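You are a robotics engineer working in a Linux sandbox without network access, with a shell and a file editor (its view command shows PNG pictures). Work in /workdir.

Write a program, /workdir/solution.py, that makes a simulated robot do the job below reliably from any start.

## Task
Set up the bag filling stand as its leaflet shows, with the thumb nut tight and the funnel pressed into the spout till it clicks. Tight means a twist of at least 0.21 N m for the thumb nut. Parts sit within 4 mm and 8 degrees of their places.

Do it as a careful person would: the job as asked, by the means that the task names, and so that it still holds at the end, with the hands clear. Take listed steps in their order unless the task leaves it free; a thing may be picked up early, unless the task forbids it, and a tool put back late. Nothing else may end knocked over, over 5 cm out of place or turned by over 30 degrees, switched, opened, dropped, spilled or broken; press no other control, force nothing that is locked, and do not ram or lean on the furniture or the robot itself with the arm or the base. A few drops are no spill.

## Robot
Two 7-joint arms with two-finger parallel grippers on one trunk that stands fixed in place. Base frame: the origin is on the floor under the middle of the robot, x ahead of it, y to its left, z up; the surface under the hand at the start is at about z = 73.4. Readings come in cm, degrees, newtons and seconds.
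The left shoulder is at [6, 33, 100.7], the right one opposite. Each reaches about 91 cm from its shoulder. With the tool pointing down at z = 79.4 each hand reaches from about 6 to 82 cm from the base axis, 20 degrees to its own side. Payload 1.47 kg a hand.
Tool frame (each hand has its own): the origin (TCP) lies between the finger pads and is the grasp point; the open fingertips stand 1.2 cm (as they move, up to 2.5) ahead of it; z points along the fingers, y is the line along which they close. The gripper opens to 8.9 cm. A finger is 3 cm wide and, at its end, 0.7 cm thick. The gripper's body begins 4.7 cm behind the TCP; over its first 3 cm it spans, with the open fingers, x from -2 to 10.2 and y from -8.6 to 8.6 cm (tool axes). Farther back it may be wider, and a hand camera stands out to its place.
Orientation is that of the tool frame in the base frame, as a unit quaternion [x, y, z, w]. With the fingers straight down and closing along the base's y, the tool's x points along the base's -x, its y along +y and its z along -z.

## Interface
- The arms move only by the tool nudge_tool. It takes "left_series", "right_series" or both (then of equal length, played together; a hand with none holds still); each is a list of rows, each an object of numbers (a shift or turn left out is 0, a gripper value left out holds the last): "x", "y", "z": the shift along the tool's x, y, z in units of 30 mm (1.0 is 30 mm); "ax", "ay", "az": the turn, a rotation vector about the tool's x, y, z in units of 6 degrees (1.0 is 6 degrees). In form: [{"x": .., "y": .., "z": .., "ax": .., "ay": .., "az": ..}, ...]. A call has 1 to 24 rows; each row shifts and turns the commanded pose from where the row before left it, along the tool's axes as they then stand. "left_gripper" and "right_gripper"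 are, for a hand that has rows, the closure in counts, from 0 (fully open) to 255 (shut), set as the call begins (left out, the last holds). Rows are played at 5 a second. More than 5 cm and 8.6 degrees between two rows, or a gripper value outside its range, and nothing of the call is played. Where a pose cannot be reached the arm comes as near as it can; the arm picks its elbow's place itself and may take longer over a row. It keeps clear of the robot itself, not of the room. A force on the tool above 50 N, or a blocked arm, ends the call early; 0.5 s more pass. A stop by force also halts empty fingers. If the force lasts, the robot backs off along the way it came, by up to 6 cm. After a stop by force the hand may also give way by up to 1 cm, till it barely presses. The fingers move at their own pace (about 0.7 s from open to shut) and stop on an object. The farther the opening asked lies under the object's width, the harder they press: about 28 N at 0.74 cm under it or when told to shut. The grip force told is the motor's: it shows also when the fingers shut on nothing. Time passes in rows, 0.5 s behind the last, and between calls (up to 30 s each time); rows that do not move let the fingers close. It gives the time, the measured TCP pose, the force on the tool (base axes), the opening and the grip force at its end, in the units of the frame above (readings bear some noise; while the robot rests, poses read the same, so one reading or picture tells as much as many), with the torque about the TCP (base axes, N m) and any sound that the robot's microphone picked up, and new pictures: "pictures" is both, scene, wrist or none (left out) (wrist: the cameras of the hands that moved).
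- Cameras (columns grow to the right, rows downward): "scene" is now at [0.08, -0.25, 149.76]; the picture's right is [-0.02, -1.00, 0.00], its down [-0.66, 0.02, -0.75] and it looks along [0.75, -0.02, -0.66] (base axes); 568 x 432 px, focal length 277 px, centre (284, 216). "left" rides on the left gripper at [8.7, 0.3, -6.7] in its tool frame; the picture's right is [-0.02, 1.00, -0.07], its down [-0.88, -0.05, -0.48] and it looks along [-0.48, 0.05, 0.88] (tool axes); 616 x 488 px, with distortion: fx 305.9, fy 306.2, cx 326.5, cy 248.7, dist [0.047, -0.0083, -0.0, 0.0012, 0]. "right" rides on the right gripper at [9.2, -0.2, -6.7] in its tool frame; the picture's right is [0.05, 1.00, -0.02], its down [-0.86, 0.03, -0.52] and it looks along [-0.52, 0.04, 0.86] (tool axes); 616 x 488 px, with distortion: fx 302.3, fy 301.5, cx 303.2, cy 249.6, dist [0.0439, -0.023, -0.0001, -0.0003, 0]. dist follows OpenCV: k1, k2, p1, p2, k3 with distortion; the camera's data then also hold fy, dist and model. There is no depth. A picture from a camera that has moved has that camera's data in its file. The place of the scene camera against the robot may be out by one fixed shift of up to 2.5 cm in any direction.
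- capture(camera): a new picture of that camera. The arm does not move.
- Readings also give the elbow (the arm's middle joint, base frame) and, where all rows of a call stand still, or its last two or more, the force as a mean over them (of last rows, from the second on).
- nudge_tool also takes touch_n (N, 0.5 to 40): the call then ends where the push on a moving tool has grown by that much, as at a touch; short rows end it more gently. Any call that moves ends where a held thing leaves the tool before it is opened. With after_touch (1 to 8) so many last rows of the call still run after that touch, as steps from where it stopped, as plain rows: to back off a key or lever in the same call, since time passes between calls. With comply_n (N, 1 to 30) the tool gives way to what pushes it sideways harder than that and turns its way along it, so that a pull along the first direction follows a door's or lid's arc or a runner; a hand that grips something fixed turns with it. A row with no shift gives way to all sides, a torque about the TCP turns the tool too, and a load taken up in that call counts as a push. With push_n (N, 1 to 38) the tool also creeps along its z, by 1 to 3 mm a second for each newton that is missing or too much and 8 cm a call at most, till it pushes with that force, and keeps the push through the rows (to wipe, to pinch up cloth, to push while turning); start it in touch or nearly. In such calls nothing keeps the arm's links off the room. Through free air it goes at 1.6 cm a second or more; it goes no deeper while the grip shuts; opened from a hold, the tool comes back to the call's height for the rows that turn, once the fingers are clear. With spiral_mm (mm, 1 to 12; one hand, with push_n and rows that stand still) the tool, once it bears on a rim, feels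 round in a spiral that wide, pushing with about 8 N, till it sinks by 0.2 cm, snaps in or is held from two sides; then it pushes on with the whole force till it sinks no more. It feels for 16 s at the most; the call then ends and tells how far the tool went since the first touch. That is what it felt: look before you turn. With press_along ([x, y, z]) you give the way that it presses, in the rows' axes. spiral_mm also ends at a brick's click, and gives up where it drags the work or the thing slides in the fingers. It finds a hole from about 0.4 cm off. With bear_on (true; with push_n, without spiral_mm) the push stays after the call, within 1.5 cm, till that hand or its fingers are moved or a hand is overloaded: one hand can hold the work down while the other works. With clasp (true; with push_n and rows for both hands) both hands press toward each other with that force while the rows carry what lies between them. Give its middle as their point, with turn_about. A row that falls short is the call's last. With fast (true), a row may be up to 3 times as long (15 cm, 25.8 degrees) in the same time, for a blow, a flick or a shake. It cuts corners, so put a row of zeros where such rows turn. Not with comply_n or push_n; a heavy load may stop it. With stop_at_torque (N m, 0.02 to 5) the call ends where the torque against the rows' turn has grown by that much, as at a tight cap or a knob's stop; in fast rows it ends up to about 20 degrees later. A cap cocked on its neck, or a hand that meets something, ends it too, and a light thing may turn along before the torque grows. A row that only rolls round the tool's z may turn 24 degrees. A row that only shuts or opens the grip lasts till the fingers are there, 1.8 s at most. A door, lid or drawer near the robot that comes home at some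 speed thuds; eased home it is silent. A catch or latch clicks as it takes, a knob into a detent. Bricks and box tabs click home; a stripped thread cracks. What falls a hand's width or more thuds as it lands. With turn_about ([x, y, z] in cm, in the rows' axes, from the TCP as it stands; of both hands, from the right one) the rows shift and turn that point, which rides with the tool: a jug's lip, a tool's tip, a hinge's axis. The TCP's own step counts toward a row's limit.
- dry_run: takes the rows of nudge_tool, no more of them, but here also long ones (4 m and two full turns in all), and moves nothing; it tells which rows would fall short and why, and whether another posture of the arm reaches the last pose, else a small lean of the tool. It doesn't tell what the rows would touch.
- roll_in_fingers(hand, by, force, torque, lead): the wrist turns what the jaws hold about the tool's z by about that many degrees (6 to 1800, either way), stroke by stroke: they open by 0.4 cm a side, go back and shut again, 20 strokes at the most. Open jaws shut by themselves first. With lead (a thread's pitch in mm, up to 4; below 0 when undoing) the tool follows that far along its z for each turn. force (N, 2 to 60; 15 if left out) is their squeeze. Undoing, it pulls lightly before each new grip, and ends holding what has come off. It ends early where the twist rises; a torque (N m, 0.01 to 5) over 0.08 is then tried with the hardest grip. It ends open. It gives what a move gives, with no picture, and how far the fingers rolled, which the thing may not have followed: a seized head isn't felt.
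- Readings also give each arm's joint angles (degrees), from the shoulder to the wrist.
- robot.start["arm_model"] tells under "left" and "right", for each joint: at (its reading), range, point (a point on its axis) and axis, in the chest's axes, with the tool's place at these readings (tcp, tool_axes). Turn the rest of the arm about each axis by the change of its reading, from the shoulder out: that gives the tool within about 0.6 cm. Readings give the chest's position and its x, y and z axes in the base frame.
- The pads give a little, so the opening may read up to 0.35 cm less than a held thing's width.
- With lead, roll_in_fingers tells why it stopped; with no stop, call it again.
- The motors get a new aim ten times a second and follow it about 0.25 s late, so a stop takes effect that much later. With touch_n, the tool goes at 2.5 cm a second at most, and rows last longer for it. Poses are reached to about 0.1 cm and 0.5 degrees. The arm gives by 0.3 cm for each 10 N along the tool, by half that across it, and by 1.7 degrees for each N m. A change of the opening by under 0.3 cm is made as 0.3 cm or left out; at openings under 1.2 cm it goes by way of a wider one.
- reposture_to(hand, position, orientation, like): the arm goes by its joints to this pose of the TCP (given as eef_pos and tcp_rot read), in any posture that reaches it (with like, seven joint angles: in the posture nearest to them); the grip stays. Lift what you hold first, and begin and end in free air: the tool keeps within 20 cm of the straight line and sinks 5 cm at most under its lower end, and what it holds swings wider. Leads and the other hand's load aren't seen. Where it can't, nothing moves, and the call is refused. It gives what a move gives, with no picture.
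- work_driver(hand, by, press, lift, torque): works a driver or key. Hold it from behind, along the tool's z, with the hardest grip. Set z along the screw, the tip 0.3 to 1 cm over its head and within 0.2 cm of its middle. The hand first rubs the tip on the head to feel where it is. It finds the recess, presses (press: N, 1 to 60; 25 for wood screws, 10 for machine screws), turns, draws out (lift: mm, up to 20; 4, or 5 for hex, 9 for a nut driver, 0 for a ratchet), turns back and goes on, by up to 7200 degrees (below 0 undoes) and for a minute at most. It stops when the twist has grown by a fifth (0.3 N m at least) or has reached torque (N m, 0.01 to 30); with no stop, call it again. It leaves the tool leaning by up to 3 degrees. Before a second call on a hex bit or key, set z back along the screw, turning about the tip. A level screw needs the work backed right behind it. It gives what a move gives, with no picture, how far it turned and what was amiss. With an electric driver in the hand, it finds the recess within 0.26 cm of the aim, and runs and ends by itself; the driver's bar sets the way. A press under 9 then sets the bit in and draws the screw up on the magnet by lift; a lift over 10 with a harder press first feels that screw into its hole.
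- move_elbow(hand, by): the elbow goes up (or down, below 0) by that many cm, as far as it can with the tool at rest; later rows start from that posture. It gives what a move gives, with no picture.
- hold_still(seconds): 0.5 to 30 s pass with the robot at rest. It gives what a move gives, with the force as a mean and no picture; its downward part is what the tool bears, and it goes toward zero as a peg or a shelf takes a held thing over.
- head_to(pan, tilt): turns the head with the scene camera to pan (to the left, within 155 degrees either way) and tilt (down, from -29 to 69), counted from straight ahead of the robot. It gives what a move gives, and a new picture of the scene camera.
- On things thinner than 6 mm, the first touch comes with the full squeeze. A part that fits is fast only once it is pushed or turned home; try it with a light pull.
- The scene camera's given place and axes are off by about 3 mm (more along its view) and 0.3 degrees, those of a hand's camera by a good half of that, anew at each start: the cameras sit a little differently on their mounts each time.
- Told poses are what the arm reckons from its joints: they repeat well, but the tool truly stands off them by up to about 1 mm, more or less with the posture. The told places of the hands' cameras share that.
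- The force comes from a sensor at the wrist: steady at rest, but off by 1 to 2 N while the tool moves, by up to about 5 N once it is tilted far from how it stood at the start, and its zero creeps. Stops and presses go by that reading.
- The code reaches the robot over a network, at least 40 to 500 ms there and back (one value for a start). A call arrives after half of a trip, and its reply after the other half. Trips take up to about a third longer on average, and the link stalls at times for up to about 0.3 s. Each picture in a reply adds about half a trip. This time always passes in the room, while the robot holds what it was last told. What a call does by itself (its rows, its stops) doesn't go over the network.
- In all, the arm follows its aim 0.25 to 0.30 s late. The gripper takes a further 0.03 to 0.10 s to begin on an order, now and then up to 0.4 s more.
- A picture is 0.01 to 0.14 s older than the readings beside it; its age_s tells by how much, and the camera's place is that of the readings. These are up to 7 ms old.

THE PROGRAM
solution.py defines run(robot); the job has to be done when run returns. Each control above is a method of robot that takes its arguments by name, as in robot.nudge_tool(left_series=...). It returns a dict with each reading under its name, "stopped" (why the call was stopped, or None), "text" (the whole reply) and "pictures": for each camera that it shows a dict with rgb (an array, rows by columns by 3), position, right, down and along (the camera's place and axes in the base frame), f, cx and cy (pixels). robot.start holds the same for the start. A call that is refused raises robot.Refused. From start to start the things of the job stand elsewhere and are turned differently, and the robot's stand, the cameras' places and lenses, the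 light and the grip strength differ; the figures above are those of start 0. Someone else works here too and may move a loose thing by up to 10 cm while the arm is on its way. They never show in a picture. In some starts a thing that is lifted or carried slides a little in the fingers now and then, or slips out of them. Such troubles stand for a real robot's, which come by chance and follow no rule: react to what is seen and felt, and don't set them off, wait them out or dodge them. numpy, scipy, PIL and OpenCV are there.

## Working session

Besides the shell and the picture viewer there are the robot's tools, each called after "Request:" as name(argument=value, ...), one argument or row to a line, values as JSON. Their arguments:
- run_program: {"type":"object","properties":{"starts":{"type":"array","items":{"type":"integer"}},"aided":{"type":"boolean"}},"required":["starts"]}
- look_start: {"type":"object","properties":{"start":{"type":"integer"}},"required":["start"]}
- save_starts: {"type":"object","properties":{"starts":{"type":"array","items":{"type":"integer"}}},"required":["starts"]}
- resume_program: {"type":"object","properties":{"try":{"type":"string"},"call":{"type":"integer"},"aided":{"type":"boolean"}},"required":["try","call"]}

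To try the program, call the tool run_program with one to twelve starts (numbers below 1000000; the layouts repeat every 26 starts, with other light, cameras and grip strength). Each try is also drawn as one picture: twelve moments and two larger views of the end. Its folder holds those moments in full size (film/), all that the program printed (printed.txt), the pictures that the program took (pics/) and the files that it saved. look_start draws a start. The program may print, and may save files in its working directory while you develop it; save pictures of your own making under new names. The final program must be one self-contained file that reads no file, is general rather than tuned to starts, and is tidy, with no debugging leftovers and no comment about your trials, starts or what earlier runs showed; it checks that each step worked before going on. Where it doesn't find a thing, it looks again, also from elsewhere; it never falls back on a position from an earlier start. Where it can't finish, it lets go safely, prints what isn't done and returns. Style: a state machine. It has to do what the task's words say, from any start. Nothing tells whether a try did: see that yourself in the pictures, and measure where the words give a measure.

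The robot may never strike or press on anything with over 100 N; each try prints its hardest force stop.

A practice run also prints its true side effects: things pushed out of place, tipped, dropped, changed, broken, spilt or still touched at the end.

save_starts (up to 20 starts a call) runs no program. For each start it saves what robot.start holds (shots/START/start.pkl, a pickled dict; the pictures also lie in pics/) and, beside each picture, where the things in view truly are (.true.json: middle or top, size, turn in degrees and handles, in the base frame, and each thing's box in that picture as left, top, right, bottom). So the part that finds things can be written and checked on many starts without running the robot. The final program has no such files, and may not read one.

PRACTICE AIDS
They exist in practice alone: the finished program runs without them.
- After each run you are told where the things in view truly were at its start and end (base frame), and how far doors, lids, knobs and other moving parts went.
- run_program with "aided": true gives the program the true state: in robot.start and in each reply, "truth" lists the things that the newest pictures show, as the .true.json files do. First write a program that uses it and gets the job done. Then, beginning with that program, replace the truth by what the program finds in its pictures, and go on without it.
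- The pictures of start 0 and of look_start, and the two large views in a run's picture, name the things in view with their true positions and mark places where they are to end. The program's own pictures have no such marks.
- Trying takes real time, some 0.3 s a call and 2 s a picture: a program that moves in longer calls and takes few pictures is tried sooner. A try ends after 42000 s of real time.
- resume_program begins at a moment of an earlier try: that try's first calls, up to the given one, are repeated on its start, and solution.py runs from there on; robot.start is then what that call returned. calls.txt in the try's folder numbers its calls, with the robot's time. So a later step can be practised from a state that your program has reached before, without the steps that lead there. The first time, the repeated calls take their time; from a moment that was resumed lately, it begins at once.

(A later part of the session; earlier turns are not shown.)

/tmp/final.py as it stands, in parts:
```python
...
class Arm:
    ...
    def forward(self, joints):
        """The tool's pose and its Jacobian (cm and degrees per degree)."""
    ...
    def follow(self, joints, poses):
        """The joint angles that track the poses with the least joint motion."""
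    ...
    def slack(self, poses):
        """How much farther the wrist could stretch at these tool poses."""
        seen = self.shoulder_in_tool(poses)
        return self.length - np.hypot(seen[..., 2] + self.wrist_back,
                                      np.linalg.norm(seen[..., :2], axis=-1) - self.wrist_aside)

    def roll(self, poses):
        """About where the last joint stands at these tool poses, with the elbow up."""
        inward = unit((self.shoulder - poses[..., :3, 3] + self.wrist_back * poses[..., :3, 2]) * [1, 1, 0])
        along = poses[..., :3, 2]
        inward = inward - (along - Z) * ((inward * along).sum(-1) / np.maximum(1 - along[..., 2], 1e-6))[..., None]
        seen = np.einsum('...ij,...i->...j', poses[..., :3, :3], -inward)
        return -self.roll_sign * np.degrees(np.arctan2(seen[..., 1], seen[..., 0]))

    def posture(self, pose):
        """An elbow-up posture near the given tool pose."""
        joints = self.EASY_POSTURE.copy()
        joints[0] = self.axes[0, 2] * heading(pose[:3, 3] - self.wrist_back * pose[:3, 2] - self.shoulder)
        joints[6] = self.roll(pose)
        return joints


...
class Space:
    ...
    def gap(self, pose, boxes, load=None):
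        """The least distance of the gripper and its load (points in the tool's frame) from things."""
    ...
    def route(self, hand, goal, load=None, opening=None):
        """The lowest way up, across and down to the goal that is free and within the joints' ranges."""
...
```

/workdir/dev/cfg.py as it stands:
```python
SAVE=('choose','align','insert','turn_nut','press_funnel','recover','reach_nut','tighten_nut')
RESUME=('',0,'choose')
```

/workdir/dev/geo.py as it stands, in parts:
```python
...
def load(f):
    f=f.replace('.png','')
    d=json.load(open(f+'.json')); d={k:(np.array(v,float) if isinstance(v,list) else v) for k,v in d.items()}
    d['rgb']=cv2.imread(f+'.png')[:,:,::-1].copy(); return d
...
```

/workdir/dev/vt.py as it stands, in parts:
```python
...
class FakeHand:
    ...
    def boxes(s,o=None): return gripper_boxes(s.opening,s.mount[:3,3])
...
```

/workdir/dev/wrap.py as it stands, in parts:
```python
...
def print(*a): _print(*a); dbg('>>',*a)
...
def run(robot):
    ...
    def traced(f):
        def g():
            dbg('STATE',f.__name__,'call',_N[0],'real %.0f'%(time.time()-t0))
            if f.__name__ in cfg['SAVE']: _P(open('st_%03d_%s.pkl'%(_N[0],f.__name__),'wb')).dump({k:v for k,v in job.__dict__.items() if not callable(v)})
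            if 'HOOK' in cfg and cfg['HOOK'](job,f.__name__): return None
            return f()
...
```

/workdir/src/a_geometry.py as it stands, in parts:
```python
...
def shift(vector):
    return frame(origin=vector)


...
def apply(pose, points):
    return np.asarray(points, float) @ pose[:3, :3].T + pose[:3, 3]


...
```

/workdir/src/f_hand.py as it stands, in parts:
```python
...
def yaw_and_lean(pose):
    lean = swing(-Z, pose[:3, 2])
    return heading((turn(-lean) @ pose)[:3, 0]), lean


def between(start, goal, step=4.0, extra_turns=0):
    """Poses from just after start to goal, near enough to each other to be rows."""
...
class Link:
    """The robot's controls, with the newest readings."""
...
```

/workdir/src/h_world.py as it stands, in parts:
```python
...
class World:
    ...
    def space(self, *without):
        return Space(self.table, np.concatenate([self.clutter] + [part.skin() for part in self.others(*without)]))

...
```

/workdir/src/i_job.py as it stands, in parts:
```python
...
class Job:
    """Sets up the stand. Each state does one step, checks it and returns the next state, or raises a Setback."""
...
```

```bash
cd /workdir && grep -v capture runs/013_start2/dbg.txt | cut -c1-200 | grep -v "travel r"
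```

```text
STATE survey call 0 real 0
    #3 t6 travel l rows24 {} [33.96, 57.07, 104.65] F [0.1, -0.3, -0.1] T [0.04, 0.0, -0.01] w 8.88 0.1 
    #18 t31 travel l rows12 {'left_gripper': 0} [59.61, 31.79, 104.16] F [0.3, 0.1, 0.1] T [-0.01, 0.03, -0.02] w 8.88 0.0 
    #20 t33 travel l rows5 {'left_gripper': 0} [53.58, 25.93, 103.95] F [0.1, -0.1, -0.2] T [0.0, 0.0, -0.01] w 8.88 0.0 
    #22 t35 travel l rows4 {'left_gripper': 0} [53.68, 31.75, 103.86] F [0.3, -0.2, 0.1] T [0.01, 0.05, 0.0] w 8.88 0.0 
    #24 t38 travel l rows8 {'left_gripper': 0} [59.65, 9.94, 104.0] F [0.1, -0.1, 0.0] T [0.0, 0.0, -0.01] w 8.88 0.1 
    #26 t41 travel l rows5 {'left_gripper': 0} [53.65, 3.71, 103.99] F [0.1, 0.0, 0.1] T [-0.01, 0.02, -0.02] w 8.88 0.0 
    #28 t43 travel l rows4 {'left_gripper': 0} [53.6, 9.79, 103.84] F [0.0, -0.1, -0.3] T [0.0, -0.02, -0.01] w 8.88 0.1 
  locate True stand base like 0.59 stand base err [0.05 0.04 0.17] tilt 0.0/0 yaw -50.8/-51.0 9.7s
  calibrate None stand base like 0.70 stand base err [ 0.05 -0.07 -0.09] tilt 0.0/0 yaw -50.8/-51.0 0.7s scale 0.996 table 72.18
  locate True spill dish like 0.74 spill dish err [-0.02 -0.09 -0.1 ] tilt 0.0/0 2.8s
  locate True spacer sleeve like 0.74 spacer sleeve err [-0.02 -0.07 -0.11] tilt 0.0/0 5.4s
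  locate True ring arm like 0.62 ring arm err [ 0.03 -0.05 -0.07] tilt 0.0/0 yaw 81.2/81.0 3.5s
  locate True thumb nut like 0.73 thumb nut err [ 0.05 -0.02 -0.12] tilt 0.0/0 3.0s
  locate True bag spout like 0.71 bag spout err [ 0.    0.01 -0.1 ] tilt 0.0/0 13.6s
  locate True funnel like 0.63 funnel err [ 0.11 -0.   -0.09] tilt 0.0/0 7.0s
    #30 t77 travel l rows19 {'left_gripper': 0} [56.61, -4.83, 94.04] F [0.1, -0.2, -0.1] T [0.02, 0.02, -0.01] w 8.88 0.0 
    #32 t83 travel l rows22 {'left_gripper': 0} [59.27, -1.9, 94.04] F [0.1, -0.1, 0.1] T [0.01, 0.01, -0.01] w 8.88 0.0 
    #34 t88 travel l rows20 {} [34.16, 57.07, 104.84] F [-0.2, -0.2, 0.1] T [0.01, -0.03, 0.0] w 8.88 0.0 
  calibrate None stand base like 0.69 stand base err [ 0.04 -0.05  0.03] tilt 0.0/0 yaw -50.9/-51.0 3.0s scale 0.997 table 72.29
STATE choose call 38 real 135
  plan spill dish 3.3 left pitch 15 yaw/lean -75.69200473846118 [  3.71 -14.53   0.  ]  1.7s
STATE approach call 38 real 137
    #40 t110 travel l rows15 {'left_gripper': 182} [61.25, 23.26, 87.38] F [0.0, -0.4, -0.1] T [0.03, -0.01, 0.0] w 2.6 0.1 
  track True spill dish like 0.74 spill dish err [-0.   -0.04  0.02] tilt 0.0/0 0.1s
    #42 t112 travel l rows4 {'left_gripper': 182} [61.2, 23.32, 80.45] F [0.1, 0.0, 0.5] T [-0.01, 0.04, 0.0] w 2.6 0.0 
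  track True spill dish like 0.74 spill dish err [-0.06 -0.06  0.02] tilt 0.0/0 0.1s
STATE take call 43 real 149
    #44 t114 move l rows1 {} [61.19, 23.32, 80.3] F [-0.1, -0.1, 0.2] T [0.0, -0.01, 0.01] w 2.6 0.1 
    #45 t116 move l rows5 {'touch_n': 4} [62.37, 23.65, 75.5] F [0.0, -0.1, 0.2] T [0.0, 0.01, 0.01] w 2.6 0.0 
    #46 t118 set_opening l rows1 {'left_gripper': 255} [62.4, 23.67, 75.61] F [0.1, 0.2, 2.1] T [0.06, -0.16, 0.03] w 0.6 27.3 
    #47 t119 move l rows4 {} [62.44, 23.59, 78.53] F [0.2, 0.0, -0.1] T [-0.02, 0.05, -0.01] w 0.6 26.5 
STATE carry call 47 real 155
  held 0.45 d [-0.07  0.01  0.01] [-2.8   0.31 -0.54] spill dish err [0.11 0.18 0.02] tilt 2.8/2 0.2s
>> Setback: the left hand has no free way.
STATE recover call 48 real 160
STATE finish call 48 real 160
    #49 t126 travel l rows16 {} [34.0, 57.24, 104.46] F [0.2, -0.1, 0.0] T [0.0, 0.04, -0.01] w 0.6 26.6 
```

```bash
cd /workdir && sed -i "s/dump({k:v for k,v in job.__dict__.items() if not callable(v)})/dump(dict({k:v for k,v in job.__dict__.items() if not callable(v)},_readings={k:v for k,v in job.link.readings.items() if k!='pictures'}))/" dev/wrap.py && cat >> dev/vt.py <<'E'
def load_job(f):
    job=Job.__new__(Job); link=Link.__new__(Link)
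    class U(pickle.Unpickler):
        def persistent_load(s,i): return link if i=='link' else globals()[i[1]]
    job.__dict__.update(U(open(f,'rb')).load()); link.readings=getattr(job,'_readings',{}); return job
E
cat > /tmp/t.py <<'E'
exec(open('/workdir/dev/vt.py').read())
j=load_job('runs/013_start2/st_048_recover.pkl'); h=j.hand; p=shift(3*Z)@j.plan.take
q=h.arm.posture(p); q=h.arm.follow(q,between(h.arm.forward(q)[0],p))[-1]
j.link.readings={'left_eef_pos':p[:3,3],'left_tcp_rot':Rotation.from_matrix(p[:3,:3]).as_quat(),'left_width':.6,'left_joint angles':q}
print(q,j.goal[:3,3],yaw_and_lean(j.goal),h.arm.roll(j.goal))
sp=j.world.space(j.part); load=apply(j.grip,j.part.shape.skin)
for z in range(0,24,3): print(z,sp.gap(shift(z*Z)@j.goal,h.boxes(),load),sp.gap(shift(z*Z)@j.goal,h.boxes()),sp.gap(shift(z*Z)@p,h.boxes(),load))
c=j.world.clutter; print(c[(np.linalg.norm(c[:,:2]-j.goal[:2,3],axis=1)<14)])
E
python3 /tmp/t.py | head -40
```

```text
[ 15.62  27.34  -5.48 117.75 -10.38  21.75 -55.52] [54.23 -6.07 76.71] (-51.37290979040446, array([ 11.46, -13.62,   0.  ])) -5.384335179611785
0 0.050948968067321375 0.6235299762852256 2.6142831480518396
3 2.9604955093145136 3.553932335164148 4.744056962792138
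6 2.9893499803958803 6.0 6.0
9 2.988211517839801 6.0 6.0
12 3.002784546679543 6.0 6.0
15 3.5827715715310884 6.0 6.0
18 6.0 6.0 6.0
21 6.0 6.0 6.0
[]
```

```bash
cd /workdir && cat >> /tmp/t.py <<'E'
g=shift(5.2*Z)@j.goal
print(sp.route(h,g,load) is None)
print(h.arm.follow(q,between(p,shift(15*Z)@g))[::3])
print(h.arm.forward(q)[0]-p, h.arm.slack(g), [x.side for x in j.hands], j.hand is j.plan.hand)
for z in (9,15,21,27): print(z,[round(sp.gap(x,h.boxes(),load),1) for x in between(shift((72.3+z-p[2,3])*Z)@p,shift((72.3+z-g[2,3])*Z)@g)])
E
python3 /tmp/t.py | tail -n +11
```

```text
False
[[ 21.36  24.73  -7.34 117.48 -11.64  25.62 -48.06]
 [ 34.95  20.47  -9.02 111.12 -14.9   40.09 -27.45]
 [ 44.76  22.69  -7.65  96.18 -15.75  57.28 -10.86]]
[[-0.  0.  0. -0.]
 [-0.  0.  0.  0.]
 [-0. -0.  0.  0.]
 [ 0.  0.  0.  0.]] 11.201664066607727 ['left', 'right'] True
9 [3.6, 2.9, -0.1, 0.9, np.float64(1.2), np.float64(0.1), np.float64(0.2), np.float64(3.0)]
15 [6.0, 4.9, np.float64(2.2), np.float64(1.4), np.float64(1.2), np.float64(0.1), np.float64(0.2), np.float64(3.0)]
21 [6.0, 6.0, 6.0, 6.0, np.float64(2.4), np.float64(0.9), np.float64(1.5), 6.0]
27 [6.0, 6.0, 6.0, 6.0, 6.0, 6.0, 6.0, 6.0]
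```

```bash
cd /workdir && ls && wc -l src/*.py dev/*.py && cat src/a_geometry.py src/b_shapes.py src/c_parts.py
```

```text
dev
pics
runs
shots
solution.py
src
start0
    80 src/a_geometry.py
    86 src/b_shapes.py
   157 src/c_parts.py
    69 src/d_kinematics.py
   275 src/e_vision.py
   148 src/f_hand.py
    67 src/g_planner.py
   249 src/h_world.py
   307 src/i_job.py
     2 dev/cfg.py
    54 dev/collect.py
    21 dev/data.py
    63 dev/exp1.py
    11 dev/exp2.py
    24 dev/exp3.py
    27 dev/geo.py
    53 dev/lib0.py
    14 dev/mont.py
    24 dev/shapefit.py
    32 dev/t_ba.py
    10 dev/t_cal.py
    27 dev/t_col.py
    62 dev/t_dims.py
    16 dev/t_find.py
    14 dev/t_st.py
    14 dev/t_world.py
    10 dev/t_zoom.py
    41 dev/vt.py
    62 dev/wrap.py
  2019 total
import collections
import functools
import itertools

import cv2
import numpy as np
from scipy import ndimage
from scipy.spatial import cKDTree
from scipy.spatial.transform import Rotation

# ----------------------------------------------------------------------------
# Rigid motions: 4 x 4 matrices, lengths in cm, angles in degrees
# ----------------------------------------------------------------------------

X, Y, Z = np.eye(3)


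def unit(v):
    v = np.asarray(v, float)
    return v / np.maximum(np.linalg.norm(v, axis=-1, keepdims=True), 1e-12)


def frame(rotation=np.eye(3), origin=(0, 0, 0)):
    pose = np.eye(4)
    pose[:3, :3], pose[:3, 3] = rotation, origin
    return pose


def shift(vector):
    return frame(origin=vector)


def turn(rotation_vector, about=(0, 0, 0)):
    rotation = Rotation.from_rotvec(np.array(rotation_vector, float), degrees=True).as_matrix()
    return frame(rotation, about - rotation @ about)


def twist(change, about=(0, 0, 0)):
    """The motion by three shifts and a rotation vector."""
    return shift(change[:3]) @ turn(change[3:], about)


def turn_vector(rotation):
    return Rotation.from_matrix(rotation[:3, :3]).as_rotvec(degrees=True)


def inv(pose):
    return np.linalg.inv(pose)


def apply(pose, points):
    return np.asarray(points, float) @ pose[:3, :3].T + pose[:3, 3]


def angle_between(a, b):
    return float(np.degrees(np.arccos(np.clip(unit(a) @ unit(b), -1, 1))))


def swing(a, b):
    """The shortest rotation vector that takes direction a to direction b."""
    return unit(np.cross(a, b)) * angle_between(a, b)


def heading(vector):
    return float(np.degrees(np.arctan2(vector[1], vector[0])))


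def wrap(angle):
    return (angle + 180) % 360 - 180


def apart(poses, pose):
    """How far poses are from a pose, with 8 degrees counting as about 1 cm."""
    return np.linalg.norm((poses - pose)[..., :3, :] * [5, 5, 5, 1], axis=(-2, -1))


def closest(poses, pose):
    return poses[apart(poses, pose).argmin()]


# ----------------------------------------------------------------------------
# Shapes
# ----------------------------------------------------------------------------

def lathe(profile, sides=48, at=(0, 0, 0)):
    """Quads of a closed, anticlockwise (radius, height) profile swept round z; radii are to the flats."""
    angles = (np.arange(sides + 1) + 0.5) * 2 * np.pi / sides
    rim = np.c_[np.cos(angles), np.sin(angles), 0 * angles] / np.cos(np.pi / sides)
    rings = [radius * rim + height * Z + at for radius, height in profile]
    return np.concatenate([np.stack([a[:-1], a[1:], b[1:], b[:-1]], 1)
                           for a, b in zip(rings, rings[1:] + rings[:1])])


def cuboid(low, high):
    low, high = np.minimum(low, high), np.maximum(low, high)
    corners = np.array(list(itertools.product(*zip(low, high))), float)
    return corners[[[0, 1, 3, 2], [4, 6, 7, 5], [0, 4, 5, 1], [2, 3, 7, 6], [0, 2, 6, 4], [1, 5, 7, 3]]]


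def quad_normals(quads):
    return np.cross(quads[:, 2] - quads[:, 0], quads[:, 3] - quads[:, 1]) / 2


def hidden(points, quads):
    """Which points lie behind one of the quads, seen from the origin."""
    quads = quads[(quad_normals(quads) * quads[:, 0]).sum(1) < 0]
    a, b, c = np.concatenate([quads[:, [0, 1, 2]], quads[:, [0, 2, 3]]]).transpose(1, 0, 2)
    volume = (a * np.cross(b, c)).sum(1, keepdims=True)
    solid = volume[:, 0] < -1e-6
    nearer = (points - 0.06 * unit(points)).T.astype(np.float32)
    u, v, w = ((np.cross(p, q)[solid] / volume[solid]).astype(np.float32) @ nearer
               for p, q in ((b, c), (c, a), (a, b)))
    return ((np.minimum(np.minimum(u, v), w) > 0) & (u + v + w > 1)).any(0)


class Shape:
    """A solid made of quads, with points along its edges and over its skin."""

    def __init__(self, *pieces):
        quads = np.concatenate(pieces)
        self.quads = quads[np.linalg.norm(quad_normals(quads), axis=1) > 1e-7]
        self.normals = unit(quad_normals(self.quads))
        self.corners = np.unique(self.quads.reshape(-1, 3).round(4), axis=0)
        self.low, self.high = self.corners.min(0), self.corners.max(0)
        self.middle = (self.low + self.high) / 2
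        self.radius = np.linalg.norm(self.corners - self.middle, axis=1).max()
        self._sample_edges()
        self._sample_skin()

    def _sample_edges(self, spacing=0.35):
        faces = {}
        for index, quad in enumerate(self.quads.round(4).tolist()):
            for a, b in zip(quad, quad[1:] + quad[:1]):
                if a != b:
                    faces.setdefault(tuple(sorted((tuple(a), tuple(b)))), []).append(index)
        rows = []
        for (a, b), pair in faces.items():
            along = np.subtract(b, a)
            length = np.linalg.norm(along)
            count = max(1, round(length / spacing))
            rows += [(*(a + along * (i + 0.5) / count), *(along / length), length / count, pair[0], pair[-1])
                     for i in range(count)]
        rows = np.array(rows)
        self.edge_points, self.edge_ways, self.edge_lengths = rows[:, :3], rows[:, 3:6], rows[:, 6]
        self.edge_faces = self.normals[rows[:, 7:].astype(int)]
        self.edge_sharp = (self.edge_faces[:, 0] * self.edge_faces[:, 1]).sum(1) < 0.79

    def _sample_skin(self, spacing=0.5):
        points, normals = [], []
        for (a, b, c, d), normal in zip(self.quads, self.normals):
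            across, along = (1 + int(2 * np.linalg.norm(side) / spacing) for side in (b - a, d - a))
            u, v = (g.reshape(-1, 1) for g in np.meshgrid((np.arange(across) + 0.5) / across,
                                                          (np.arange(along) + 0.5) / along))
            points.append((1 - v) * (a + u * (b - a)) + v * (d + u * (c - d)))
            normals.append(np.tile(normal, (len(u), 1)))
        points, normals = np.concatenate(points), np.concatenate(normals)
        keep = np.unique(np.c_[np.floor(points / spacing), normals[:, 2] > 0], axis=0, return_index=True)[1]
        self.skin, self.skin_normals = points[keep], normals[keep]

    def edges_seen_from(self, eye):
        """Indices of the edge points on the outline or on a crease that the shape itself does not hide."""
        facing = np.einsum('nfk,nk->nf', self.edge_faces, eye - self.edge_points) > 0
        index = np.flatnonzero((facing[:, 0] != facing[:, 1]) | (self.edge_sharp & facing.all(1)))
        return index[~hidden(self.edge_points[index] - eye, self.quads - eye)]


# ----------------------------------------------------------------------------
# The stand and its parts. Each stands on its origin with z up. The base's
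# origin is under the post, and its ring lies toward -x.
# ----------------------------------------------------------------------------

BASE, DISH, SLEEVE, RING_ARM, NUT, SPOUT, FUNNEL = (
    'stand base', 'spill dish', 'spacer sleeve', 'ring arm', 'thumb nut', 'bag spout', 'funnel')
LEAFLET_ORDER = (DISH, SLEEVE, RING_ARM, NUT, SPOUT, FUNNEL)

SPAN, PLATE, POST_TOP = 7.89, 1.15, 16.92
SLEEVE_LENGTH, ARM_HEIGHT, NUT_HEIGHT, SPOUT_HEIGHT, SPOUT_TUBE, FUNNEL_NECK = 12.87, 1.5, 1.4, 6.25, 4.7, 1.4
NUT_LEAD_IN, THREAD_PITCH = 0.5, 0.125
ARM_TOP = PLATE + SLEEVE_LENGTH + ARM_HEIGHT

PIECES = {
    BASE: [cuboid((-13.35, -6.16, 0), (2.32, 6.16, PLATE)),
           lathe([(3.91, PLATE), (4.3, PLATE), (4.3, 1.35), (3.91, 1.35)], at=-SPAN * X),
           lathe([(0, PLATE), (.57, PLATE), (.57, 15.35), (.42, ARM_TOP), (0, ARM_TOP)], 4),
           lathe([(0, ARM_TOP), (.36, ARM_TOP), (.36, POST_TOP), (0, POST_TOP)], 16)],
    DISH: [lathe([(0, 0), (3.78, 0), (4.39, 2.45), (3.5, .4), (0, .4)])],
    SLEEVE: [lathe([(.89, 0), (1.26, 0), (1.26, SLEEVE_LENGTH), (.89, SLEEVE_LENGTH)], 32)],
    RING_ARM: [lathe([(1.86, 0), (2.65, 0), (2.65, ARM_HEIGHT), (1.86, ARM_HEIGHT)], at=-SPAN * X),
               cuboid((-5.4, -1.03, 0), (-1.53, 1.03, ARM_HEIGHT)),
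               lathe([(.64, 0), (1.53, 0), (1.53, ARM_HEIGHT), (.64, ARM_HEIGHT)], 4)],
    NUT: [lathe([(.39, 0), (.84, 0), (.84, .02), (1.36, .02), (1.45, .2), (1.45, 1.2), (1.36, 1.38), (.84, 1.38),
                 (.84, NUT_HEIGHT), (.39, NUT_HEIGHT)], 10)],
    SPOUT: [lathe([(1.4, 0), (1.59, 0), (1.75, .45), (1.75, SPOUT_TUBE), (2.28, SPOUT_TUBE), (2.28, SPOUT_HEIGHT),
                   (1.52, SPOUT_HEIGHT)], 32)],
    FUNNEL: [lathe([(1.2, 0), (1.39, 0), (1.39, FUNNEL_NECK), (1.98, FUNNEL_NECK), (1.98, 2.44), (1.5, 2.44),
                    (5.1, 6.1), (5.1, 7.68), (4.95, 6.15), (1.13, 2.46)])],
}

# The hue of each part (None for grey), how far it may stray, and the share of the part that shows it.
PAINT = {BASE: (None, 0, 1), DISH: (-4, 22, .85), SLEEVE: (None, 0, 1), RING_ARM: (-120, 35, .85),
         NUT: (80, 25, .25), SPOUT: (None, 0, 1), FUNNEL: (32, 18, .85)}

# The ways in which each part can lie on the table, as turns about x and then y. The first is upright.
RESTS = {BASE: [(0, 0)], DISH: [(0, 0), (180, 0)], SLEEVE: [(0, 0), (90, 0)], RING_ARM: [(0, 0), (90, 6.8)],
         NUT: [(0, 0), (0, 90)], SPOUT: [(0, 0), (83, 0), (180, 0)], FUNNEL: [(0, 0), (59, 0), (180, 0)]}

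# The part that each one goes onto, its place there, and how far above that place the two first meet.
SEATS = {
    BASE: (None, (0, 0, 0), 0),
    DISH: (BASE, (-SPAN, 0, PLATE + .05), 0.4),
    SLEEVE: (BASE, (0, 0, PLATE + .05), POST_TOP - PLATE),
    RING_ARM: (BASE, (0, 0, ARM_TOP - ARM_HEIGHT + .05), POST_TOP - ARM_TOP + ARM_HEIGHT),
    NUT: (BASE, (0, 0, POST_TOP - NUT_LEAD_IN), NUT_LEAD_IN),
    SPOUT: (RING_ARM, (-SPAN, 0, ARM_HEIGHT - SPOUT_TUBE), SPOUT_TUBE),
    FUNNEL: (SPOUT, (0, 0, SPOUT_HEIGHT - FUNNEL_NECK), FUNNEL_NECK),
}

# point: what the finger ends reach, closing along x. width: what lies between the pads. pitch: how far the hand
# may lean about that line. turn: how the pinch is turned from upright. fits: whether the part can be fitted so.
Pinch = collections.namedtuple('Pinch', 'point width pitch turn fits', defaults=(0 * Z, True))
PINCHES = {
    BASE: [],
    DISH: [Pinch((3.83, 0, .85), .55, 30, 15 * Y)],
    SLEEVE: [Pinch((0, 0, 9.8), 2.52, 60)],
    RING_ARM: [Pinch((0, 0, .25), 3.06, 30, 90 * Z)],
    NUT: [Pinch((0, 0, .3), 2.9, 30)],
    SPOUT: [Pinch((0, 0, 4.95), 4.56, 60), Pinch((0, 0, 3), 3.5, 60, 180 * X, False)],
    FUNNEL: [Pinch((4.92, 0, 6.05), .55, 60), Pinch((0, 0, 2.2), 3.96, 50, 180 * X, False)],
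}

Hold = collections.namedtuple('Hold', 'cost pose width fits')


class Part:
    """A part at its true size: its shape, the ways to hold it, and where it is believed to be."""

    def __init__(self, name, scale):
        self.name, self.pose, self.found = name, None, False
        self.shape = Shape(*(scale * piece for piece in PIECES[name]))
        self.hub = scale * np.array((-SPAN, 0, PLATE)) if name == BASE else self.shape.middle
        self.rests = [self.grounded(turn(Y * pitch) @ turn(X * roll) @ shift(-self.hub), 0)
                      for roll, pitch in RESTS[name]]
        self.host, seat, entry = SEATS[name]
        self.seat, self.entry = shift(scale * np.array(seat)), scale * entry
        self.round = name not in (BASE, RING_ARM)
        count = 1 if not self.round else 10 if name == NUT else 24
        flips = (0, 180) if name in (SLEEVE, RING_ARM, NUT) else (0,)
        self.symmetries = np.array([turn(X * flip, self.hub) @ turn(Z * 360 * i / count)
                                    for flip in flips for i in range(count)])
        self.holds = sorted((hold for pinch in PINCHES[name] for hold in self._holds(pinch, scale)),
                            key=lambda hold: hold.cost)

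    def _holds(self, pinch, scale):
        """The tool's poses in the part's frame that keep a good piece of the pads on the pinched place."""
        place, width = shift(scale * np.array(pinch.point)) @ turn(pinch.turn) @ frame(np.c_[Y, X, -Z]), scale * pinch.width
        rolls = (0,) if self.round and pinch.point[0] == 0 else (0, 180)
        for pitch, roll in itertools.product(range(-pinch.pitch, pinch.pitch + 1, 10), rolls):
            side = -1 if pitch > 0 else 1
            for aside in (0, 1.2) if abs(pitch) > 35 else (0,):
                corner = side * (FINGER_HALF_WIDTH * max(1 - abs(pitch) / 45, 0) + aside)
                pose = (place @ turn(Z * roll) @ shift(corner * X) @ turn(Y * pitch)
                        @ shift((-side * FINGER_HALF_WIDTH, 0, -finger_reach(width))))
                yield Hold(abs(pitch) / (10 if self.name == NUT else 30) + aside, pose, width, pinch.fits)

    def grounded(self, pose, level):
        return shift(Z * (level - apply(pose, self.shape.corners)[:, 2].min())) @ pose

    def nearest_rest(self, pose):
        """The index of the rest that the pose is nearest to, and the pose tipped into that rest."""
        ups = np.array([(rest @ self.symmetries)[:, 2, :3] for rest in self.rests])
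        index, symmetry = np.unravel_index((ups @ pose[2, :3]).argmax(), ups.shape[:2])
        up = ups[index, symmetry]
        if self.round:
            up = unit(pose[2, :3] * [1, 1, 0]) * np.hypot(*up[:2]) + up * Z
        return index, turn(swing(pose[:3, :3] @ up, Z), apply(pose, self.hub)) @ pose

    def skin(self):
        return apply(self.pose, self.shape.skin)

    def place(self):
        return apply(self.pose, self.hub)


# ----------------------------------------------------------------------------
# The gripper's shape, in the tool's frame
# ----------------------------------------------------------------------------

FULL_OPENING, FINGER_HALF_WIDTH = 8.87, 1.5


def finger_reach(opening):
    return float(np.interp(opening, [0, 1.9, 3.3, 4.7, 5.8, 6.8, 7.9, FULL_OPENING],
                           [2.44, 2.52, 2.47, 2.32, 2.14, 1.92, 1.59, 1.21]))


def gripper_boxes(opening, camera):
    """Boxes (low and high corners) round the fingers, their links, the body, the camera and the wrist."""
    tip, pad, half = finger_reach(opening), opening / 2, FINGER_HALF_WIDTH
    finger = np.array([[(-half, pad, tip - 1.1), (half, pad + 0.7, tip)],
                       [(-half, pad, tip - 4.0), (half, pad + 1.3, tip - 1.1)],
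                       [(-half, pad, tip - 5.7), (half, pad + 2.8, tip - 4.0)],
                       [(-half, pad, -9.0), (half, 5.4 + 0.8 * pad, tip - 5.7)]])
    body = np.array([[(-2.6, -5.3, -8), (2.6, 5.3, -4.7)],
                     [(-5.9, -5.3, -19), (3.8, 5.3, -8)],
                     [camera + (-1.8, -1.8, -3.3), camera + (2.6, 1.8, 1.0)],
                     [(3, -1.5, -12.5), (camera[0], 1.5, camera[2] - 1.2)],
                     [(-11, -11, -33), (11, 11, -20)]])
    return np.sort(np.concatenate([finger, finger * [1, -1, 1], body]), axis=1)


def gap_to_boxes(points, boxes):
    """The least distance from the points to the boxes; below zero where one lies inside."""
    least = np.inf
    for low, high in boxes:
        outside = np.maximum(low - points, points - high)
        worst = outside.max(1)
        near = worst < min(least, 6.0)
        if near.any():
            gaps = np.linalg.norm(np.maximum(outside[near], 0), axis=1) + np.minimum(worst[near], 0)
            least = min(least, gaps.min())
    return float(min(least, 6.0))
```

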